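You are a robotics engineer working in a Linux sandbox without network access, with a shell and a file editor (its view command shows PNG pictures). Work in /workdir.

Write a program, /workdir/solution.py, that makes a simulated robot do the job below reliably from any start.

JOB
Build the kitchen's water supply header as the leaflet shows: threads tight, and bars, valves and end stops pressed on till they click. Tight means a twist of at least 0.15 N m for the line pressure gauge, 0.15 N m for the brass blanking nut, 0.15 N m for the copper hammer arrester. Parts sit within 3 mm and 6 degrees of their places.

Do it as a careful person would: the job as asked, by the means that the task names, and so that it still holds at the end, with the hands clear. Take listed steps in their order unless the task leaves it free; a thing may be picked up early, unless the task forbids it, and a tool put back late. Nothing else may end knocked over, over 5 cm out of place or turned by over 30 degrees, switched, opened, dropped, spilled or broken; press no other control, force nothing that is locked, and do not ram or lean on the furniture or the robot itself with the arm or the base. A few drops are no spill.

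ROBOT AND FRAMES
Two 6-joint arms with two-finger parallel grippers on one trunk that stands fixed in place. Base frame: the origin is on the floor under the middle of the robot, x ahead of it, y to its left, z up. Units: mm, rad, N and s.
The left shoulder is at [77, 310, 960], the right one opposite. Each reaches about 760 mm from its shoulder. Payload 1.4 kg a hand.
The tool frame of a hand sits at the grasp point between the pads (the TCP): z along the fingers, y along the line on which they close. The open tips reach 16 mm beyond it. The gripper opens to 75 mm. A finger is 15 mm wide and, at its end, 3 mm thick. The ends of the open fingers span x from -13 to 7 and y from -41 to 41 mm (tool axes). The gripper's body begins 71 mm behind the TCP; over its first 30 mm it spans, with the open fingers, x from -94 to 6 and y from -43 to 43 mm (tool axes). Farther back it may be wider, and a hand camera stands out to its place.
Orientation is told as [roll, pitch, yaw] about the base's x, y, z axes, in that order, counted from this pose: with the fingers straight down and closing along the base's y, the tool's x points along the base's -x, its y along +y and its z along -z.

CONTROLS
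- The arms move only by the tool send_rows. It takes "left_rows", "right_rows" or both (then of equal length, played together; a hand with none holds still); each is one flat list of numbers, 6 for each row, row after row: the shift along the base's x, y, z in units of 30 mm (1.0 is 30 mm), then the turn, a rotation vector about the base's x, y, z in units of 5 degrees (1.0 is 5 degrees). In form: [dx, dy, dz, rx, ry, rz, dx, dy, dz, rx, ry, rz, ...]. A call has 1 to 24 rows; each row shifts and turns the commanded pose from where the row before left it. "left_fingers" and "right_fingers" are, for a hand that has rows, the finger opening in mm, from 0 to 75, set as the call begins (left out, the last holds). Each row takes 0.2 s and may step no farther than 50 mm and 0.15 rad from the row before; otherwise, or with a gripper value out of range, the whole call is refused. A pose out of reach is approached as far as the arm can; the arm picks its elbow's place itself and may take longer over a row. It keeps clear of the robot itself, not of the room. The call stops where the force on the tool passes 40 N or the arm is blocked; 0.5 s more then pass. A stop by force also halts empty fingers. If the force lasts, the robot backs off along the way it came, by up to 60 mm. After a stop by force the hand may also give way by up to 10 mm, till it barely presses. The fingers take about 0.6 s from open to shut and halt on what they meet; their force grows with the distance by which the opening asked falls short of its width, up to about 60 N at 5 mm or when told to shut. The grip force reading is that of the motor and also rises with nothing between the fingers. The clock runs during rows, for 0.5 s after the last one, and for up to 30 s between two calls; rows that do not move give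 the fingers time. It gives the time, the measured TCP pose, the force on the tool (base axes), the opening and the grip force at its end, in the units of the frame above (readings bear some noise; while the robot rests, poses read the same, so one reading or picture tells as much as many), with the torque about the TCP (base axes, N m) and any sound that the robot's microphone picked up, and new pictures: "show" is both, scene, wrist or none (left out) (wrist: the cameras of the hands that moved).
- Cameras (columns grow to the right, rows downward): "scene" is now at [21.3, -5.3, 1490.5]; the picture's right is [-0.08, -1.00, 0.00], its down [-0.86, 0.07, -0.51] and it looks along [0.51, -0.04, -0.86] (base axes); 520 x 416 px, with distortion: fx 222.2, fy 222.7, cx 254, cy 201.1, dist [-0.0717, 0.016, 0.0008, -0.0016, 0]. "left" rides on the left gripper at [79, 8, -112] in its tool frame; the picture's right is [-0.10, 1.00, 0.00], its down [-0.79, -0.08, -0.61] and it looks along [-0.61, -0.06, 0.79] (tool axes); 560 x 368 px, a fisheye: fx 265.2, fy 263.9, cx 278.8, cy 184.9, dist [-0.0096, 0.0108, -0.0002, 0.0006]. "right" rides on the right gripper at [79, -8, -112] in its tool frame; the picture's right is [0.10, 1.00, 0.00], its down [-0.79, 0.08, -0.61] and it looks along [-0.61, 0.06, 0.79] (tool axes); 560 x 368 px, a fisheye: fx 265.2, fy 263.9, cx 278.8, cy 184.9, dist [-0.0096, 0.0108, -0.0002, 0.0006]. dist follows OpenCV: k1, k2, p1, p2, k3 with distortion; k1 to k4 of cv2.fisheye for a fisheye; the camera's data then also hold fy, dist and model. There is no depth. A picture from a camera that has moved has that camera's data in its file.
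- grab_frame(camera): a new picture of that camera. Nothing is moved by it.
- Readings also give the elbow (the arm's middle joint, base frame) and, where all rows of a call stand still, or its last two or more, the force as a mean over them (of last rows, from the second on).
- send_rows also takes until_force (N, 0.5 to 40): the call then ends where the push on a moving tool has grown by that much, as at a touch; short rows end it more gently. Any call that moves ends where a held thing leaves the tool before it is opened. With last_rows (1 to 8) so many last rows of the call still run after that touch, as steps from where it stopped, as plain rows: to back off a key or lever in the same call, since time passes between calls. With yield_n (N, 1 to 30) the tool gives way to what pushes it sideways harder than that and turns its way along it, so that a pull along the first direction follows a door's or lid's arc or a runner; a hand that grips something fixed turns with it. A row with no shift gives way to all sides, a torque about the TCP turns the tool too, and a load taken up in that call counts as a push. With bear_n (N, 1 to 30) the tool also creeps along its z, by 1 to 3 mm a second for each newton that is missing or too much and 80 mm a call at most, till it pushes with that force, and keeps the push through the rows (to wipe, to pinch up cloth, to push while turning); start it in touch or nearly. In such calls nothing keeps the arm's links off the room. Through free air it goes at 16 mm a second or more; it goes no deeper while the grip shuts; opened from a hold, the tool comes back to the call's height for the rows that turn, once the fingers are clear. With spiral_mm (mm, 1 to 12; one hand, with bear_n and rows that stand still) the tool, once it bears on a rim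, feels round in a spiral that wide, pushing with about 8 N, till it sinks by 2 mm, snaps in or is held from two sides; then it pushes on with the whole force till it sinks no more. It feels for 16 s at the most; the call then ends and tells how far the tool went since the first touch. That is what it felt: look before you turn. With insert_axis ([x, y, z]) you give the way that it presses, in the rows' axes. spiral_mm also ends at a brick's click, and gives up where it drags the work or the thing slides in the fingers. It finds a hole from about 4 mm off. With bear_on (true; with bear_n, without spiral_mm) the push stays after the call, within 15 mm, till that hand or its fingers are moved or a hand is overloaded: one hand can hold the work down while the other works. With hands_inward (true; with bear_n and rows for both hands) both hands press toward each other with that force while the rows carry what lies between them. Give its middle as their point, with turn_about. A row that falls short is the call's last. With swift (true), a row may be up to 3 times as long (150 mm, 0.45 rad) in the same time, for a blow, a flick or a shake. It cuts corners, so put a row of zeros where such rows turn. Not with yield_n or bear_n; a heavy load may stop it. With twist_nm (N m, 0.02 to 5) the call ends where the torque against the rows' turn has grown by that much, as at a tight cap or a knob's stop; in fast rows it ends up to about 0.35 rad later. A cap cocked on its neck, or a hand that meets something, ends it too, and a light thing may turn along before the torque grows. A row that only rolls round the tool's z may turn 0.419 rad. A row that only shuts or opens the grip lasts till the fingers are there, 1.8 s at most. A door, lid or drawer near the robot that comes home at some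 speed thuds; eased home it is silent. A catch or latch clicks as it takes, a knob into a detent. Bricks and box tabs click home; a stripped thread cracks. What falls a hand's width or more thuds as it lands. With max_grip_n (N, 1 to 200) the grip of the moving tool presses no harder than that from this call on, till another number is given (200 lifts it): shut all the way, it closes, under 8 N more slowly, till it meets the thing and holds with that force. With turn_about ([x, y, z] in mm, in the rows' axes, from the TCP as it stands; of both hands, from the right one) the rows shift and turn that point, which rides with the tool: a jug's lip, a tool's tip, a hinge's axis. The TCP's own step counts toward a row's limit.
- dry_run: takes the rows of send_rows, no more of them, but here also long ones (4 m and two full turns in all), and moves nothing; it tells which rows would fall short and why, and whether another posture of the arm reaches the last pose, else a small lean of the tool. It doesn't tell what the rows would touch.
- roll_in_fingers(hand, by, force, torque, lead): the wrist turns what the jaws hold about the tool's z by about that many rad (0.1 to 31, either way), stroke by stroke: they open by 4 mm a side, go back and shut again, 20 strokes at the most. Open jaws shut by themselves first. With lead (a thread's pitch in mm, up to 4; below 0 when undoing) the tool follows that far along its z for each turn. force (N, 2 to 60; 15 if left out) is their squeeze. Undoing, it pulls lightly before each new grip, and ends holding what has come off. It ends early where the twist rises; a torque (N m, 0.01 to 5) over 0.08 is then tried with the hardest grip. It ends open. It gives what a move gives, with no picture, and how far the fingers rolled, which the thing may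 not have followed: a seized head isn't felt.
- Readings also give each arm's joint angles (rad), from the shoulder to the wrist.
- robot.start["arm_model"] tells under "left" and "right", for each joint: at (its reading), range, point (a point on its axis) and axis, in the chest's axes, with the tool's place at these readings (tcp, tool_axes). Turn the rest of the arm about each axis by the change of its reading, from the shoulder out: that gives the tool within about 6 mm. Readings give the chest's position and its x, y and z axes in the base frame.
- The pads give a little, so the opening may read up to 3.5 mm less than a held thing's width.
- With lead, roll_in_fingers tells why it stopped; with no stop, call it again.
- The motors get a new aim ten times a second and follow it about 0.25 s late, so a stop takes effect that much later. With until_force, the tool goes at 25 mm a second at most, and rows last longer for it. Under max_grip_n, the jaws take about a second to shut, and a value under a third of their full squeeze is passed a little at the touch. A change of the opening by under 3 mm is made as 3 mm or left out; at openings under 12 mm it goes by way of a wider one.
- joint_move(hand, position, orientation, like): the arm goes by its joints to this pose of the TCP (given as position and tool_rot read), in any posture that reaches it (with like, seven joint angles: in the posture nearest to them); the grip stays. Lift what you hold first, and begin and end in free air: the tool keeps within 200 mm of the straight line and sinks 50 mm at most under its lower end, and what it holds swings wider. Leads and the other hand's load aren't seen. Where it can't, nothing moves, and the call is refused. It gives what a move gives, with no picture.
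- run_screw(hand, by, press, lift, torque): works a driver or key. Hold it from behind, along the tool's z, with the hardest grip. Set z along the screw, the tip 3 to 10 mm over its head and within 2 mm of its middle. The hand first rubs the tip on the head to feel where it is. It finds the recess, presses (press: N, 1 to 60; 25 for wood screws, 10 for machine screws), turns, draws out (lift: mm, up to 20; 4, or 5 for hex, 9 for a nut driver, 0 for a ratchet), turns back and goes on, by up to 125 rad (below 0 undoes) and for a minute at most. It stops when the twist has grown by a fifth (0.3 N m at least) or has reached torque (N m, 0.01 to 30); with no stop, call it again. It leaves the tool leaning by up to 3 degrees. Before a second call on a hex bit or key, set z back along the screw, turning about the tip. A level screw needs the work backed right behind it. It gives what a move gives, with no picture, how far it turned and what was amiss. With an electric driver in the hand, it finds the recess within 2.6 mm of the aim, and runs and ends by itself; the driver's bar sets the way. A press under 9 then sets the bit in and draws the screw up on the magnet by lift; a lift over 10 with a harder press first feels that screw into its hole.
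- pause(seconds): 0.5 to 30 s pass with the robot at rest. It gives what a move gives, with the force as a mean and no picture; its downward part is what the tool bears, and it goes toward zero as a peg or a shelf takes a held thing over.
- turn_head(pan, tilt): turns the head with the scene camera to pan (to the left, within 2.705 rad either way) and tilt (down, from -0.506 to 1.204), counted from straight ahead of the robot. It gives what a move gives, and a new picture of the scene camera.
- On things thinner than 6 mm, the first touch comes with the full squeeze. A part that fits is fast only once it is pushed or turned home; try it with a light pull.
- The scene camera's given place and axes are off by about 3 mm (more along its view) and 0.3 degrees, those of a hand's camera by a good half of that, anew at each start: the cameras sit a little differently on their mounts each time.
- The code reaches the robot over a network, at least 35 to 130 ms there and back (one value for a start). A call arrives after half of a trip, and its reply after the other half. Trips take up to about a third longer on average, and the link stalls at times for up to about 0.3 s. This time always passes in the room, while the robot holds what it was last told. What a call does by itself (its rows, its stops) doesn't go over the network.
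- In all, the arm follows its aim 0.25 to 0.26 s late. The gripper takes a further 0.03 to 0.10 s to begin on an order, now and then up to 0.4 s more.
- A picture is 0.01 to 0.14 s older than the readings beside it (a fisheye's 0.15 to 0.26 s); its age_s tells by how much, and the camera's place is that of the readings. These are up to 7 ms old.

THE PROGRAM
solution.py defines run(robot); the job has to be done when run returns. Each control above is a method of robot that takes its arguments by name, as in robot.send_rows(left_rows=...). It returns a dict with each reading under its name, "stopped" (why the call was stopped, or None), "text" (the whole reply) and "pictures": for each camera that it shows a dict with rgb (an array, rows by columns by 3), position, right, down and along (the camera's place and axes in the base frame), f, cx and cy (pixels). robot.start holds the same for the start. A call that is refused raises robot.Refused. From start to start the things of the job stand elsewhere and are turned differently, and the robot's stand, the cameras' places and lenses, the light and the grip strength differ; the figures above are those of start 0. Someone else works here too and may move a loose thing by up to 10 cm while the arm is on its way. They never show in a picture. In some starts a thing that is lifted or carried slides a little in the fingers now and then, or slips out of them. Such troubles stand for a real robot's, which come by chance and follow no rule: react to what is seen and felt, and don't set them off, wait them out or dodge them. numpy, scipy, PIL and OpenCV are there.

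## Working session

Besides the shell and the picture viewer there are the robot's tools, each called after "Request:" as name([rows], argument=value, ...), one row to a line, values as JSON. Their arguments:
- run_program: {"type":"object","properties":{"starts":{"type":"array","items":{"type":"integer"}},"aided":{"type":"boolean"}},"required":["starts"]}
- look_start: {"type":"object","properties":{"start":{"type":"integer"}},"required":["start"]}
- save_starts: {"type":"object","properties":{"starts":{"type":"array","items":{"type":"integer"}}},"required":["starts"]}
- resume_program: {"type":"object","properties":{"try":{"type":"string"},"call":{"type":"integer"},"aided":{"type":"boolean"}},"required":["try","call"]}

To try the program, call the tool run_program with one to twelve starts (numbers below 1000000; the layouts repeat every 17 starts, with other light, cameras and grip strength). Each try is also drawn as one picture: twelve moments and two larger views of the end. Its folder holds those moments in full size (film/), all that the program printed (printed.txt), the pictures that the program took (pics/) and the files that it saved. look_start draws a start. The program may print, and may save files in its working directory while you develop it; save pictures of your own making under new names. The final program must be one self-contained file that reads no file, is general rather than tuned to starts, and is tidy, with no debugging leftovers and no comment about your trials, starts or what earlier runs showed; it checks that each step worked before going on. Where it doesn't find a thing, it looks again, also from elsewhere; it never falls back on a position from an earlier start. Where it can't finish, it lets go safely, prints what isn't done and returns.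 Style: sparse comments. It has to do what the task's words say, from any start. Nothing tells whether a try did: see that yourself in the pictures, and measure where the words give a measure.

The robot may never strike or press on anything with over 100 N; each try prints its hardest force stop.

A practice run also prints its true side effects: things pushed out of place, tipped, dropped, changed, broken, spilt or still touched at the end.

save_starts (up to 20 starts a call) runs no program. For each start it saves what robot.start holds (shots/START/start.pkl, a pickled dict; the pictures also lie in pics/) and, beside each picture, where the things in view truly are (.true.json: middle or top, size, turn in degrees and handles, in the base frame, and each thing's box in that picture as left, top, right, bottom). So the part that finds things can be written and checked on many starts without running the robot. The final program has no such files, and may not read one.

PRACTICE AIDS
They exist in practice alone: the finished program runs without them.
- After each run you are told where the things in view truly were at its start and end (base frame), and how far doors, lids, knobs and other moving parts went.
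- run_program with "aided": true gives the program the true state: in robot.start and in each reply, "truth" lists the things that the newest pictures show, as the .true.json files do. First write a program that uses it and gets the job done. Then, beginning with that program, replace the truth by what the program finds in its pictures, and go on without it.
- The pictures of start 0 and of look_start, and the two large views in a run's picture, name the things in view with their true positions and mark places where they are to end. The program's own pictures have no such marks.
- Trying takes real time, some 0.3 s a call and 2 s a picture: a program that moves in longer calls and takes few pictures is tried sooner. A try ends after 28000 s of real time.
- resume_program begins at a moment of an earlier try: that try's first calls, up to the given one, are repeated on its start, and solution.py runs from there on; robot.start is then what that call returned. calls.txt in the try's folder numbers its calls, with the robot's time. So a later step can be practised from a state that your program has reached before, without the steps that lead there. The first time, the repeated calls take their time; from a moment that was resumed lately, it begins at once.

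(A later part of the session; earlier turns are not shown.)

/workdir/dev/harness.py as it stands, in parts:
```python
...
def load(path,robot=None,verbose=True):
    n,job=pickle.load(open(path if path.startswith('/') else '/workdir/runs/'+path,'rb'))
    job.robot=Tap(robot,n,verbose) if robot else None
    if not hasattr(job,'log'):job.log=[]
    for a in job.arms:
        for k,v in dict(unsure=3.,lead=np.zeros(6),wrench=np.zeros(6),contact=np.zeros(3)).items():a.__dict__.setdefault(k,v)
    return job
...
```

```bash
cd /workdir && cat dev/core.py dev/harness.py dev/t5.py dev/sh.py solution.py; ls runs | tail -30
```

```text
import os,glob
os.environ.setdefault('OMP_NUM_THREADS','1');os.environ.setdefault('OPENBLAS_NUM_THREADS','1')
for _f in sorted(glob.glob('/workdir/src/*.py')): exec(compile(open(_f).read(),_f,'exec'))
import pickle,time
np.set_printoptions(precision=2,suppress=True,linewidth=200)
cv2.setNumThreads(1)
def draw(w,shot,things=None,s=2,crop=None):
    im=cv2.resize(np.ascontiguousarray((255*(np.asarray(shot.rgb,np.float32)[...,::-1]/255)**.8).astype(np.uint8)),None,fx=s,fy=s,interpolation=cv2.INTER_CUBIC)
    for o in w.outlines([shot],things or w.things):
        o.find_edges(3);o.pull(np.zeros(6),0)
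        for uv,h in zip(o.uv,o.held):
            cv2.circle(im,tuple(np.round(((uv+.5)*s-.5)*16).astype(int)),16 if s>2 else 12,(0,255,0) if h>.5 else (255,0,255),-1,cv2.LINE_AA,4)
    if shot.arm: im=im[::-1,::-1]
    if crop: im=im[crop[1]*s:crop[3]*s,crop[0]*s:crop[2]*s]
    return np.ascontiguousarray(im)
from core import *
import core,io,sys,traceback
SKIP=('left_','right_','chest','head','time','left joints','right joints','truth')
def notes(r): return [l for l in r['text'].split('\n') if not l.startswith(SKIP)]
class Tap:
    """Logs calls; counts them for checkpoints."""
    def __init__(s,robot,n=0,verbose=False):
        s._r=robot;s.start=robot.start;s.Refused=robot.Refused;s.n=n;s.f=open('calls.pkl','wb');s.verbose=verbose;s.last=None;s.truth=None;s.t=0
        s._log('start',{},robot.start)
    def _log(s,name,kw,r):
        d={k:v for k,v in r.items() if k!='pictures'}
        d['pictures']={c:{**{k:v for k,v in p.items() if k!='rgb'},'png':cv2.imencode('.png',p['rgb'])[1]} for c,p in (r.get('pictures') or {}).items()}
        pickle.dump((s.n,name,kw,d),s.f);s.f.flush()
    def __getattr__(s,name):
        def f(**kw):
            s.n+=1;r=getattr(s._r,name)(**kw);s._log(name,kw,r);s.last=r;s.t=r.get('time',s.t)
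            if r.get('truth'):s.truth=r['truth']
            if s.verbose and name!='grab_frame' and (notes(r) or r['stopped']):print(f'  #{s.n}',r['stopped'] or '',notes(r))
            return r
        return f
def readlog(path):
    out=[];f=open(path+'/calls.pkl','rb')
    while True:
        try:n,name,kw,d=pickle.load(f)
        except Exception:return out
        for p in d['pictures'].values():p['rgb']=cv2.imdecode(p.pop('png'),1)
        out.append((n,name,kw,d))
def save(job,name):
    robot=job.robot;job.robot=None
    Shot.__getstate__=lambda s:{**s.__dict__,'blurs':{}}
    pickle.dump((robot.n,job),open(f'ck_{name}.pkl','wb'));job.robot=robot
    print(f'== checkpoint {name} at call {robot.n} t={robot.t}')
def load(path,robot=None,verbose=True):
    n,job=pickle.load(open(path if path.startswith('/') else '/workdir/runs/'+path,'rb'))
    job.robot=Tap(robot,n,verbose) if robot else None
    if not hasattr(job,'log'):job.log=[]
    for a in job.arms:
        for k,v in dict(unsure=3.,lead=np.zeros(6),wrench=np.zeros(6),contact=np.zeros(3)).items():a.__dict__.setdefault(k,v)
    return job
def pr(*a): print(*[np.round(x,1) if isinstance(x,(np.ndarray,float,np.floating)) else x for x in a],flush=True)
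def d6(A,B): return difference(A,B)*[1,1,1,57.3,57.3,57.3]
def pix(sh,u,v,z,flipped=True):
    if flipped and sh.arm: u,v=559-u,367-v
    C=sh.camera()[0];d=C[:3,:3]@sh.lens.rays(np.array([u,v],float));return C[:3,3]+d*(z-C[2,3])/d[2]
def ortho(sh,X,half=40,n=400,z0=None,z1=None,grid=True):
    """view of a vertical plane through X facing the camera"""
    C=sh.camera()[0];X=np.array(X,float);r=unit(cross(X-C[:3,3],EZ));k=n/(2*half)
    z0=-10 if z0 is None else z0;z1=z0+2*half if z1 is None else z1
    us=np.arange(-half,half,1/k);vs=np.arange(z1,z0,-1/k)
    P=X+us[None,:,None]*r+vs[:,None,None]*EZ
    uv=sh.lens.project(apply(inverse(C),P)).astype(np.float32)
    im=cv2.remap(sh.rgb,uv[...,0],uv[...,1],cv2.INTER_CUBIC)[...,::-1];im=np.ascontiguousarray((255*(im/255)**.75).astype(np.uint8));ov=im.copy()
    if grid:
        for a in range(-200,200,10):
            x=int((a+half)*k);y=int((z1-a)*k)
            cv2.line(ov,(x,0),(x,9999),(255,255,0));cv2.line(ov,(0,y),(9999,y),(255,255,0))
            for m in(im,ov):cv2.putText(m,str(a),(1,y-1),0,.35,(255,255,255))
    return cv2.addWeighted(im,.75,ov,.25,0)
def tri(obs):
    A=np.zeros((3,3));b=np.zeros(3);L=[]
    for sh,u,v in obs:
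        if sh.arm:u,v=559-u,367-v
        C=sh.camera()[0];d=C[:3,:3]@sh.lens.rays(np.array([u,v],float));M=np.eye(3)-np.outer(d,d);A+=M;b+=M@C[:3,3];L.append((M,C[:3,3]))
    X=np.linalg.solve(A,b);return X.round(),round(max(norm(M@(X-c)) for M,c in L),1)
PINCH=np.array([-1,0,8.])
def grasp(p,yaw,tilt): return tool_pose(p,yaw*DEG,tilt*DEG)@pose(-PINCH)
def named(rig,n,k=0): return [t for t in rig.world.things if t.name==n][k]
def look(rig,arms,things=None,widths=()):
    w=rig.world;S=[rig.shoot(a) for a in arms];rig.shots=getattr(rig,'shots',[])+S
    Q=[x for x in w.match(S,things or w.things,widths) if x.held>.3*x.count];w.accept(Q);rig.settle()
    for s in S: cv2.imwrite(f'ov_{rig.robot.n:03d}_{s.arm.side}.png',draw(w,s))
    rig.shots=[]
    return Q
def state(a,tag=''): pr(tag,'n',a.rig.robot.n,'t',a.rig.robot.t,'dq',(a.chain.solve(a.aim)-a.q)/DEG,'F',a.force,'M',a.torque*10,'gap',a.gap,a.rig.robot.last.get(a.side+'_finger_force'))

def inhand(rig,arms,t,goal=None,noise=None,widths=()):
    if noise: rig.rehome(t,t.holder,spread(*noise))
    f0=t.frame.value;Q=look(rig,arms,widths=widths)
    pr('  seen',t.name,'changed',d6(t.frame.value,f0),'q',round(float(quality([q for q in Q if q.thing is t]))*100),'off',None if goal is None else d6(t.T,goal))

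def hands(path,robot=None,cls=None):
    rig=load(path,robot);rig.__class__=cls or Hands;rig.__dict__.pop('known_grasps',None);rig.__dict__.setdefault('clicks',0)
    for a in rig.arms:a.contact=PINCH
    return rig
def _shown(s,shot,t=None,q=0):
    cv2.imwrite(f'ov_{s.robot.n:04d}_{shot.arm.side}.jpg',draw(s.world,shot))
    if t: pr(f'  #{s.robot.n} look',t.name,'q',round(q*100),t.p,rotvec(t.T[:3,:3])/DEG)
def _trace(s,tag,t,*a): pr(f'  #{s.robot.n} t={s.robot.t}',tag,t.name,*[x*[1,1,1,57.3,57.3,57.3] if np.shape(x)==(6,) else np.ravel(x) if np.ndim(x)>1 else x for x in a])
Hands.trace=_trace
Hands.shown=_shown
def yt(T): return round(heading(cross(T[:3,1],EZ))/DEG),round(np.arctan2(-T[2,0],-T[2,2])/DEG),*([round(np.arcsin(T[2,1])/DEG)] if abs(T[2,1])>.05 else [])
def leg(L,t): pr('LEG',t.name,L.arm.side,L.final,L.cost,'h',apply(L.grasp,PINCH),'from',yt(t.T@L.grasp),'to',yt(L.end@L.grasp),L.end[:3,3])
def seen(rig,a,t,goal=None,noise=(1,1.5)):
    rig.rehome(t,t.holder,spread(*noise));f0=t.frame.value;q=rig.look(a,t,(3,1.5))
    pr('  seen',t.name,'changed',d6(t.frame.value,f0),'q',round(float(q)*100),'off',None if goal is None else d6(t.T,goal))
def wr(a,point):
    T,J,_=a.chain.forward(a.q);tau=a.STIFFNESS*(a.chain.solve(a.aim)-a.q)
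    W=np.linalg.solve((lever(T[:3,:3]@point)@J).T,tau*1000);return W*[1,1,1,1e-2,1e-2,1e-2]
from harness import *
def seq(rig):
    w=rig.world;B=w.things[0].T
    bars={c:B@upright([x,0,8.4],-np.pi/2) for c,x in (('red',50),('blue',-50))}
    port=lambda c,i,h=0:bars[c]@upright([PORTS[i],0,27.8+h],-np.pi/2)
    V=[('red',1),('red',0),('blue',1),('blue',2),('blue',0)]
    yield from [('bar',c,bars[c]) for c in bars]
    yield 'nut','',port('red',2);yield 'gauge','',port('blue',3)
    yield from [('valve',c,port(c,i)) for c,i in V]
    yield 'arrester','',port('red',3)
    yield from [('pipe',c,port(c,i,37)) for c,i in V]
    yield from [('stop','',port(c,i,93.4)) for c,i in V]
def sim(path):
    rig=hands(path,None,Finder);w=rig.world;done=[];print('==',path,w.things[0].p)
    for kind,col,goal in seq(rig):
        t0=time.time();C=[t for t in w.things if (t.kind,t.colour)==(kind,col) and t not in done];txt=''
        for k in range(3):
            C=[t for t in C if stands(t.T)] or C
            L,t=min(((rig.plan(t,goal),t) for t in C),key=lambda x:x[0].cost);C=[t]
            if kind=='valve' and not stands(t.T):
                T=t.T;t.frame.value=T@pose(EZ*58,rot(EX*np.pi));L2=rig.plan(t,goal);txt+=f' [{L.cost:.1f} {L2.cost:.1f}]'
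                if L2.cost<L.cost:L=L2
                else:t.frame.value=T
            txt+=f' {L.arm.side[0]}{"L" if t.T[2,2]<.9 else ""} c{L.cost:.1f} h{apply(L.grasp,PINCH)[2]:.0f}{"E"*int(abs(L.grasp[2,1])>.8)} {yt(t.T@L.grasp)}>{yt(L.end@L.grasp)}'
            t.frame.value=L.end
            if L.final:break
        if kind in THREADED:
            a,g,ang=rig.best_stroke(t,goal);txt+=f' stroke {a.side[0]} {ang/DEG:.0f} {yt(g)} h{apply(g,PINCH)[2]:.0f}'
        done.append(t)
        if '-v' in sys.argv or kind in THREADED or L.cost>3 or k or 'L' in txt:print(t.name,txt,round(time.time()-t0,1))
for a in sys.argv[1:]:
    if a!='-v':sim(a)
import sys,cv2
from sheet import sheet
# usage: sh.py cols scale x0,y0,x1,y1 files...
cols=int(sys.argv[1]);s=float(sys.argv[2]);c=[int(x) for x in sys.argv[3].split(',')]
ims=[cv2.imread(f)[c[1]:c[3],c[0]:c[2]] for f in sys.argv[4:]]
sheet(ims,'/workdir/v/a.png',cols,s,[f.split('/')[-1][:-4] for f in sys.argv[4:]])
import sys; sys.path.insert(0,'/workdir/dev')
from harness import *
def run(robot):
    rig=hands('022_start48/ck_found.pkl',robot,Finder);w=rig.world;L,R=rig.arms
    L.go(tool_pose((420,40,900),0,10*DEG),rig.relief(),40)
    S=[]
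    for p,y,t in (((410,-50,925),90,35),((440,-55,935),70,35)):
        R.go(tool_pose(p,y*DEG,t*DEG),rig.relief(),75);S.append(rig.shoot(R))
    rig.shots=S;save(rig,'tip')
    ims=[]
    for sh in S:
        T=sh.stances[L].tool();xs,zs=np.meshgrid(np.arange(40,-100,-.2),np.arange(-85,30,.2))
        P=apply(inverse(sh.camera()[0])@T,np.stack([xs,0*xs-L.gap/2,zs],-1));uv=sh.lens.project(P).astype(np.float32)
        im=cv2.remap(sh.rgb,uv[...,0],uv[...,1],cv2.INTER_CUBIC)[...,::-1];im=np.ascontiguousarray((255*(im/255)**.6).astype(np.uint8))
        for x,y,z in hand_points(L.gap,1):
            if y<0:cv2.circle(im,(int((40-x)*5),int((z+85)*5)),2,(0,255,0),-1)
        cv2.circle(im,(200,425),4,(0,0,255),-1);ims.append(im)
    cv2.imwrite('/workdir/v/a.png',np.hstack(ims))
003_start0
004_start0
004_start14
005_start0
006_start3
007_start3
008_start3
009_start3
009_start8
010_start3
011_start3
012_start3
013_start3
014_start3
015_start3
016_start3
017_start3
018_start3
019_start3
020_start3
021_start23
021_start26
021_start27
021_start29
021_start31
022_start40
022_start43
022_start46
022_start48
023_start48
```

View /workdir/start0/pics/000_scene.png

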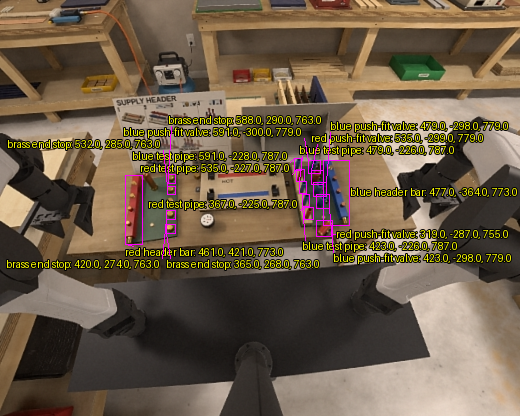

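```bash
cd /workdir && ls runs/022_start46 | head -50; cat runs/022_start46/printed.txt | tail -30; cd dev && time python3 t5.py 022_start46/ck_found.pkl -v
```

```text
calls.pkl
calls.txt
ck_found.pkl
ck_survey.pkl
film
film.png
pics
printed.txt
solution.py
bbo[72, 14, 7] ttr[69, 35, 38] ttr[16, 61, 13] bbo73 ttr67 rba67 aar64 sst61 sst61 sst66 sst62 sst66 ttr70 bba63 rva8 bva72 bva74 rva72 bva16 rpi58 bpi60 bpi51 rpi63 bpi63
== checkpoint survey at call 45 t=73.0
  #49 t=85.5 examine gauge [443.6 156.  739.6] [0. 0. 1.] 13 74 51 0
FOUND gauge [443.7 156.  763.6] tilt 0.3 x [ 1.   0.2 -0. ] t 85.5
  #54 t=100.5 examine red valve [ 357.7 -322.5  752.1] [ 0.  1. -0.] 4 69 94 0
FOUND red valve [ 364.9 -293.8  753.2] tilt 90.4 x [ 1.  -0.   0.3] t 100.5
  #58 t=112.1 examine blue valve [ 650.7 -308.   761.5] [0. 1. 0.] 7 68 77 0
FOUND blue valve [ 645.3 -278.8  762. ] tilt 89.6 x [-1.  0.  0.] t 112.1
  #63 t=131.2 examine nut [550.8 296.4 749. ] [-0. -0.  1.] 7 59 42 5
FOUND nut [550.8 296.3 760.4] tilt 0.3 x [ 0.9 -0.5  0. ] t 131.2
== checkpoint found at call 63 t=131.2
== 022_start46/ck_found.pkl [586.98  -0.72 757.32]
red bar  l c0.4 h41 (71, 45)>(-20, 45) 0.1
blue bar  r c0.4 h41 (73, 35)>(-20, 35) 0.2
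nut  l c1.8 h17 (-57, 55)>(0, 55) stroke r 90 (70, 55) h20 0.4
gauge  r c0.4 h39 (39, 35)>(50, 35) stroke r 120 (80, 35) h39 0.1
red valve  r c2.5 h52 (74, 70)>(-20, 70) 0.1
red valve  [85.5 84.3] rL c84.3 h29E (-3, 35)>(-60, 10) [77.2 84.1] lL c77.2 h49 (-150, -23, 20)>(30, 68) l c0.5 h40 (-100, 40)>(-10, 40) 12.9
blue valve  r c0.6 h40 (83, 40)>(-10, 40) 0.2
blue valve  r c0.5 h40 (84, 35)>(-10, 35) 0.1
blue valve  [84.4 inf] rL c84.4 h29E (-1, 38)>(60, 50) [77.2 inf] rL c77.2 h49 (150, -23, 20)>(90, 68) l c0.3 h40 (-50, 20)>(-20, 20) 10.2
arrester  l c2.6 h45 (-1, 25)>(-50, 25) r c0.4 h45 (80, 45)>(40, 45) stroke r 90 (70, 55) h60 0.8
red pipe  l c0.5 h52 (-56, 50)>(-30, 50) 0.1
red pipe  r c0.9 h52 (67, 60)>(30, 60) 0.1
blue pipe  r c0.4 h52 (80, 40)>(30, 40) 0.2
blue pipe  r c0.3 h52 (-36, 35)>(30, 35) 0.1
blue pipe  r c0.5 h52 (6, 45)>(30, 45) 0.1
stop  l c1.3 h20 (-66, 50)>(-30, 50) 0.4
stop  l c1.3 h20 (-47, 45)>(-20, 45) 0.3
stop  l c1.1 h20 (-79, 35)>(-40, 35) 0.3
stop  l c1.2 h20 (-8, 40)>(-30, 40) 0.2
stop  l c1.1 h20 (71, 30)>(-20, 30) 0.1
real	0m27.463s
user	0m25.931s
sys	0m1.503s
```

```bash
cd /workdir && python3 - <<'E'
import json,glob
for s in (0,2,4,5,6,12,14,9):
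    f=glob.glob(f'shots/{s}/pics/*scene.true.json')[0]
    d=json.load(open(f))
    d=d if isinstance(d,list) else d.get('things',d)
    for t in d:
        if ('valve' in str(t) or 'stop' in str(t)) and (t.get('middle') or [0,0,999])[2]<770 and ('valve' in str(t) or (t.get('middle'))[2]<762.6): print(s,t)
E
sed -n 1,12p runs/020_start3/calls.txt; tail -3 runs/020_start3/calls.txt; cat runs/020_start3/solution.py | head -60
```

```text
1 1.2 s turn_head
2 4.7 s send_rows
3 4.8 s grab_frame
4 8.1 s send_rows
5 8.2 s grab_frame
6 11.3 s send_rows
7 11.4 s grab_frame
8 13.4 s send_rows
9 13.5 s grab_frame
10 16.3 s send_rows
11 16.4 s grab_frame
12 19.7 s send_rows
950 1524.8 s send_rows
951 1524.9 s grab_frame
952 1530.3 s send_rows
import sys; sys.path.insert(0,'/workdir/dev')
from harness import *
def run(robot):
    rig=hands('019_start3/ck_gaugetight.pkl',robot);w=rig.world;rig.robot.n=916
    rig.call('pause',seconds=.5)
    for a in rig.arms:a.aim=a.read;a.unsure=3.
    t=named(rig,'arrester');t.frame=w.add(Frame(named(rig,'red bar').T@upright([90,0,27.8],-38*DEG+np.pi/2)),spread(.3,[.3,.3,10]))
    rig.withdraw(rig.right,rig.right.T);S=[]
    for a,views in ((rig.right,[((600,-150,860),60,50),((560,-170,850),20,50),((500,-170,840),50,40),((620,-130,930),40,40),((500,-130,930),30,30),((430,-90,860),10,30),((450,-60,950),0,15),((420,-40,900),30,35),((470,-200,900),75,30)]),
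                    (rig.left,[((590,20,880),-70,55),((560,-20,930),-45,45),((490,40,900),-70,35),((440,-10,870),-30,35),((470,0,960),-40,20),((420,-70,880),-10,40)])):
        rig.clear_for(a)
        for p,y,tl in views:
            T=tool_pose(p,y*DEG,tl*DEG);R=rig.relief()
            while R.clearance(T,a.skin())<10:T=shifted(T,EZ*8)
            if a.ease(T)<2:continue
            a.go(T,R);sh=rig.shoot(a);S.append(sh)
            w.accept([x for x in w.match([sh],[x for x in w.things if x is not t],(3,1.5)) if x.held>.4*x.count])
    rig.home(rig.left);rig.shots=S;save(rig,'views')
```

```bash
cd /workdir && ls shots/0/pics shots | head -40; python3 - <<'E'
import json,glob
for s in (0,2,4,5,6,12,14,9):
    f=sorted(glob.glob(f'shots/{s}/pics/*scene*.true.json'))[0]
    d=json.load(open(f))
    if s==0: print(str(d)[:900])
E
```

```text
shots:
0
1
10
11
12
13
14
15
16
2
3
4
5
6
7
8
9

shots/0/pics:
000_left.json
000_left.png
000_left.true.json
000_right.json
000_right.png
000_right.true.json
000_scene.json
000_scene.png
000_scene.true.json
{'time_s': 0.0, 'things': [{'name': 'red test pipe', 'centre': [367.0, -225.0, 787.0], 'size': [16.0, 16.0, 75.0], 'yaw': -91.0, 'tilt': 0, 'foot_top_z': [750.0, 825.0], 'box': [304, 207, 313, 219]}, {'name': 'red test pipe', 'centre': [535.0, -227.0, 787.0], 'size': [16.0, 16.0, 75.0], 'yaw': -91.0, 'tilt': 0, 'foot_top_z': [750.0, 825.0], 'box': [296, 169, 304, 181]}, {'name': 'blue test pipe', 'centre': [423.0, -226.0, 787.0], 'size': [16.0, 16.0, 75.0], 'yaw': -91.0, 'tilt': 0, 'foot_top_z': [750.0, 825.0], 'box': [302, 194, 309, 206]}, {'name': 'blue test pipe', 'centre': [591.0, -228.0, 787.0], 'size': [16.0, 16.0, 75.0], 'yaw': -91.0, 'tilt': 0, 'foot_top_z': [750.0, 825.0], 'box': [294, 158, 301, 170]}, {'name': 'blue test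 pipe', 'centre': [479.0, -226.0, 787.0], 'size': [16.0, 16.0, 75.0], 'yaw': -91.0, 'tilt': 0, 'foot_top_z': [750.0, 825.0], 'box': [299, 181, 306, 193]}, {'nam
```

```bash
cd /workdir && python3 - <<'E'
import json,glob
for s in range(17):
    seen={}
    for f in sorted(glob.glob(f'shots/{s}/pics/*.true.json')):
        for t in json.load(open(f))['things']:
            if t['tilt']>3: seen[str(t['centre'])]=t
    for t in seen.values(): print(s,{k:v for k,v in t.items() if k!='box'})
E
```

```text
0 {'name': 'red push-fit valve', 'centre': [319.0, -287.0, 755.0], 'size': [26.0, 38.0, 58.0], 'yaw': -164.0, 'tilt': 102, 'foot_top_z': [729.0, 781.0]}
2 {'name': 'red push-fit valve', 'centre': [356.0, -267.0, 763.0], 'size': [26.0, 38.0, 58.0], 'yaw': 171.0, 'tilt': 90, 'foot_top_z': [749.0, 778.0]}
4 {'name': 'red push-fit valve', 'centre': [354.0, -351.0, 763.0], 'size': [26.0, 38.0, 58.0], 'yaw': -177.0, 'tilt': 90, 'foot_top_z': [750.0, 776.0]}
5 {'name': 'red push-fit valve', 'centre': [341.0, -249.0, 763.0], 'size': [26.0, 38.0, 58.0], 'yaw': 163.0, 'tilt': 90, 'foot_top_z': [750.0, 776.0]}
5 {'name': 'blue header bar', 'centre': [474.0, -358.0, 770.0], 'size': [292.0, 28.0, 46.0], 'yaw': -10.0, 'tilt': 9, 'foot_top_z': [740.0, 801.0]}
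6 {'name': 'red push-fit valve', 'centre': [357.0, -318.0, 754.0], 'size': [26.0, 38.0, 58.0], 'yaw': 144.0, 'tilt': 71, 'foot_top_z': [727.0, 780.0]}
6 {'name': 'blue header bar', 'centre': [531.0, -436.0, 771.0], 'size': [292.0, 28.0, 46.0], 'yaw': 19.0, 'tilt': 8, 'foot_top_z': [739.0, 803.0]}
9 {'name': 'brass end stop', 'centre': [687.0, 263.0, 752.0], 'size': [25.0, 25.0, 26.0], 'yaw': 94.0, 'tilt': 88, 'foot_top_z': [736.0, 768.0]}
12 {'name': 'red push-fit valve', 'centre': [367.0, -293.0, 754.0], 'size': [26.0, 38.0, 58.0], 'yaw': 177.0, 'tilt': 90, 'foot_top_z': [737.0, 772.0]}
12 {'name': 'blue push-fit valve', 'centre': [647.0, -278.0, 763.0], 'size': [26.0, 38.0, 58.0], 'yaw': -1.0, 'tilt': 90, 'foot_top_z': [750.0, 777.0]}
14 {'name': 'red push-fit valve', 'centre': [369.0, -259.0, 755.0], 'size': [26.0, 38.0, 58.0], 'yaw': -165.0, 'tilt': 103, 'foot_top_z': [729.0, 781.0]}
14 {'name': 'brass end stop', 'centre': [377.0, 310.0, 752.0], 'size': [25.0, 25.0, 26.0], 'yaw': 84.0, 'tilt': 88, 'foot_top_z': [736.0, 768.0]}
```

```bash
cd /workdir/dev && python3 - <<'E'
import pickle,glob,collections
C=collections.Counter();N=collections.Counter()
import re
for p in sorted(glob.glob('/workdir/runs/*/calls.pkl')):
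    f=open(p,'rb')
    while True:
        try:n,name,kw,d=pickle.load(f)
        except Exception:break
        if d.get('stopped'):C[re.sub(r'[\d.]+','#',d['stopped'])]+=1
        for l in d.get('text','').split('\n'):
            if not l.startswith(('left_','right_','chest','head ','time','truth')):N[re.sub(r'[-\d.]+','#',l)[:150]]+=1
for k,v in C.most_common():print(v,k)
print()
for k,v in N.most_common(25):print(v,k)
E
cat /workdir/runs/019_start3/solution.py | head -50; du -sh /workdir/runs; df -h /workdir | tail -1
```

```text
1 stopped in row # (left hand): the force on the tool changed by as much as was asked; the commanded pose now lies on the row's line, as far along as the tool got
1 stopped in row # (right hand): the held thing left the tool; the commanded pose is now the measured one

1311 right joints allow a turn about the tool's z of: [#, #]
596 left joints allow a turn about the tool's z of: [#, #]
426 taken
4 heard: snap
1 stopped in row # (left hand): the force on the tool changed by as much as was asked; the commanded pose now lies on the row's line, as far along as th
1 stopped in row # (right hand): the held thing left the tool; the commanded pose is now the measured one
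1 right hand out of reach, approached as far as the arm can: row # (row #: the arm would meet the other arm; short by # mm and # rad)
import sys; sys.path.insert(0,'/workdir/dev')
from harness import *
def run(robot):
    rig=hands('018_start3/ck_stopdone.pkl',robot);w=rig.world;board=w.things[0]
    for n,c in (('gauge','blue'),('arrester','red')):
        t=named(rig,n);bar=named(rig,c+' bar');seat=bar.T@upright([90,0,27.8])
        while True:
            L=rig.plan(t,seat);leg(L,t);a=L.arm
            rig.take(a,t,L.grasp);pr('gap',a.gap)
            if L.final:break
            rig.set_down(a,L.end)
        rel=inverse(bar.T)@L.end;place=lambda:bar.T@rel
        rig.lower(a,place);save(rig,n+'on')
        T=rig.holding(a,place(),8.7);P=orbit(T,seat[:3,3],-60*DEG,6)
        a.play_path(P,downward([4]*len(P)));rig.check_load(a);rig.release(a,P[-1]);rig.look(a,t,[(1,3)])
        save(rig,n+'caught')
        rig.screw(t,seat);rig.look(a,t,[(1,3)])
        save(rig,n+'tight')
926M	/workdir/runs
/dev/vda        252G  2.5G   79G   3% /
```

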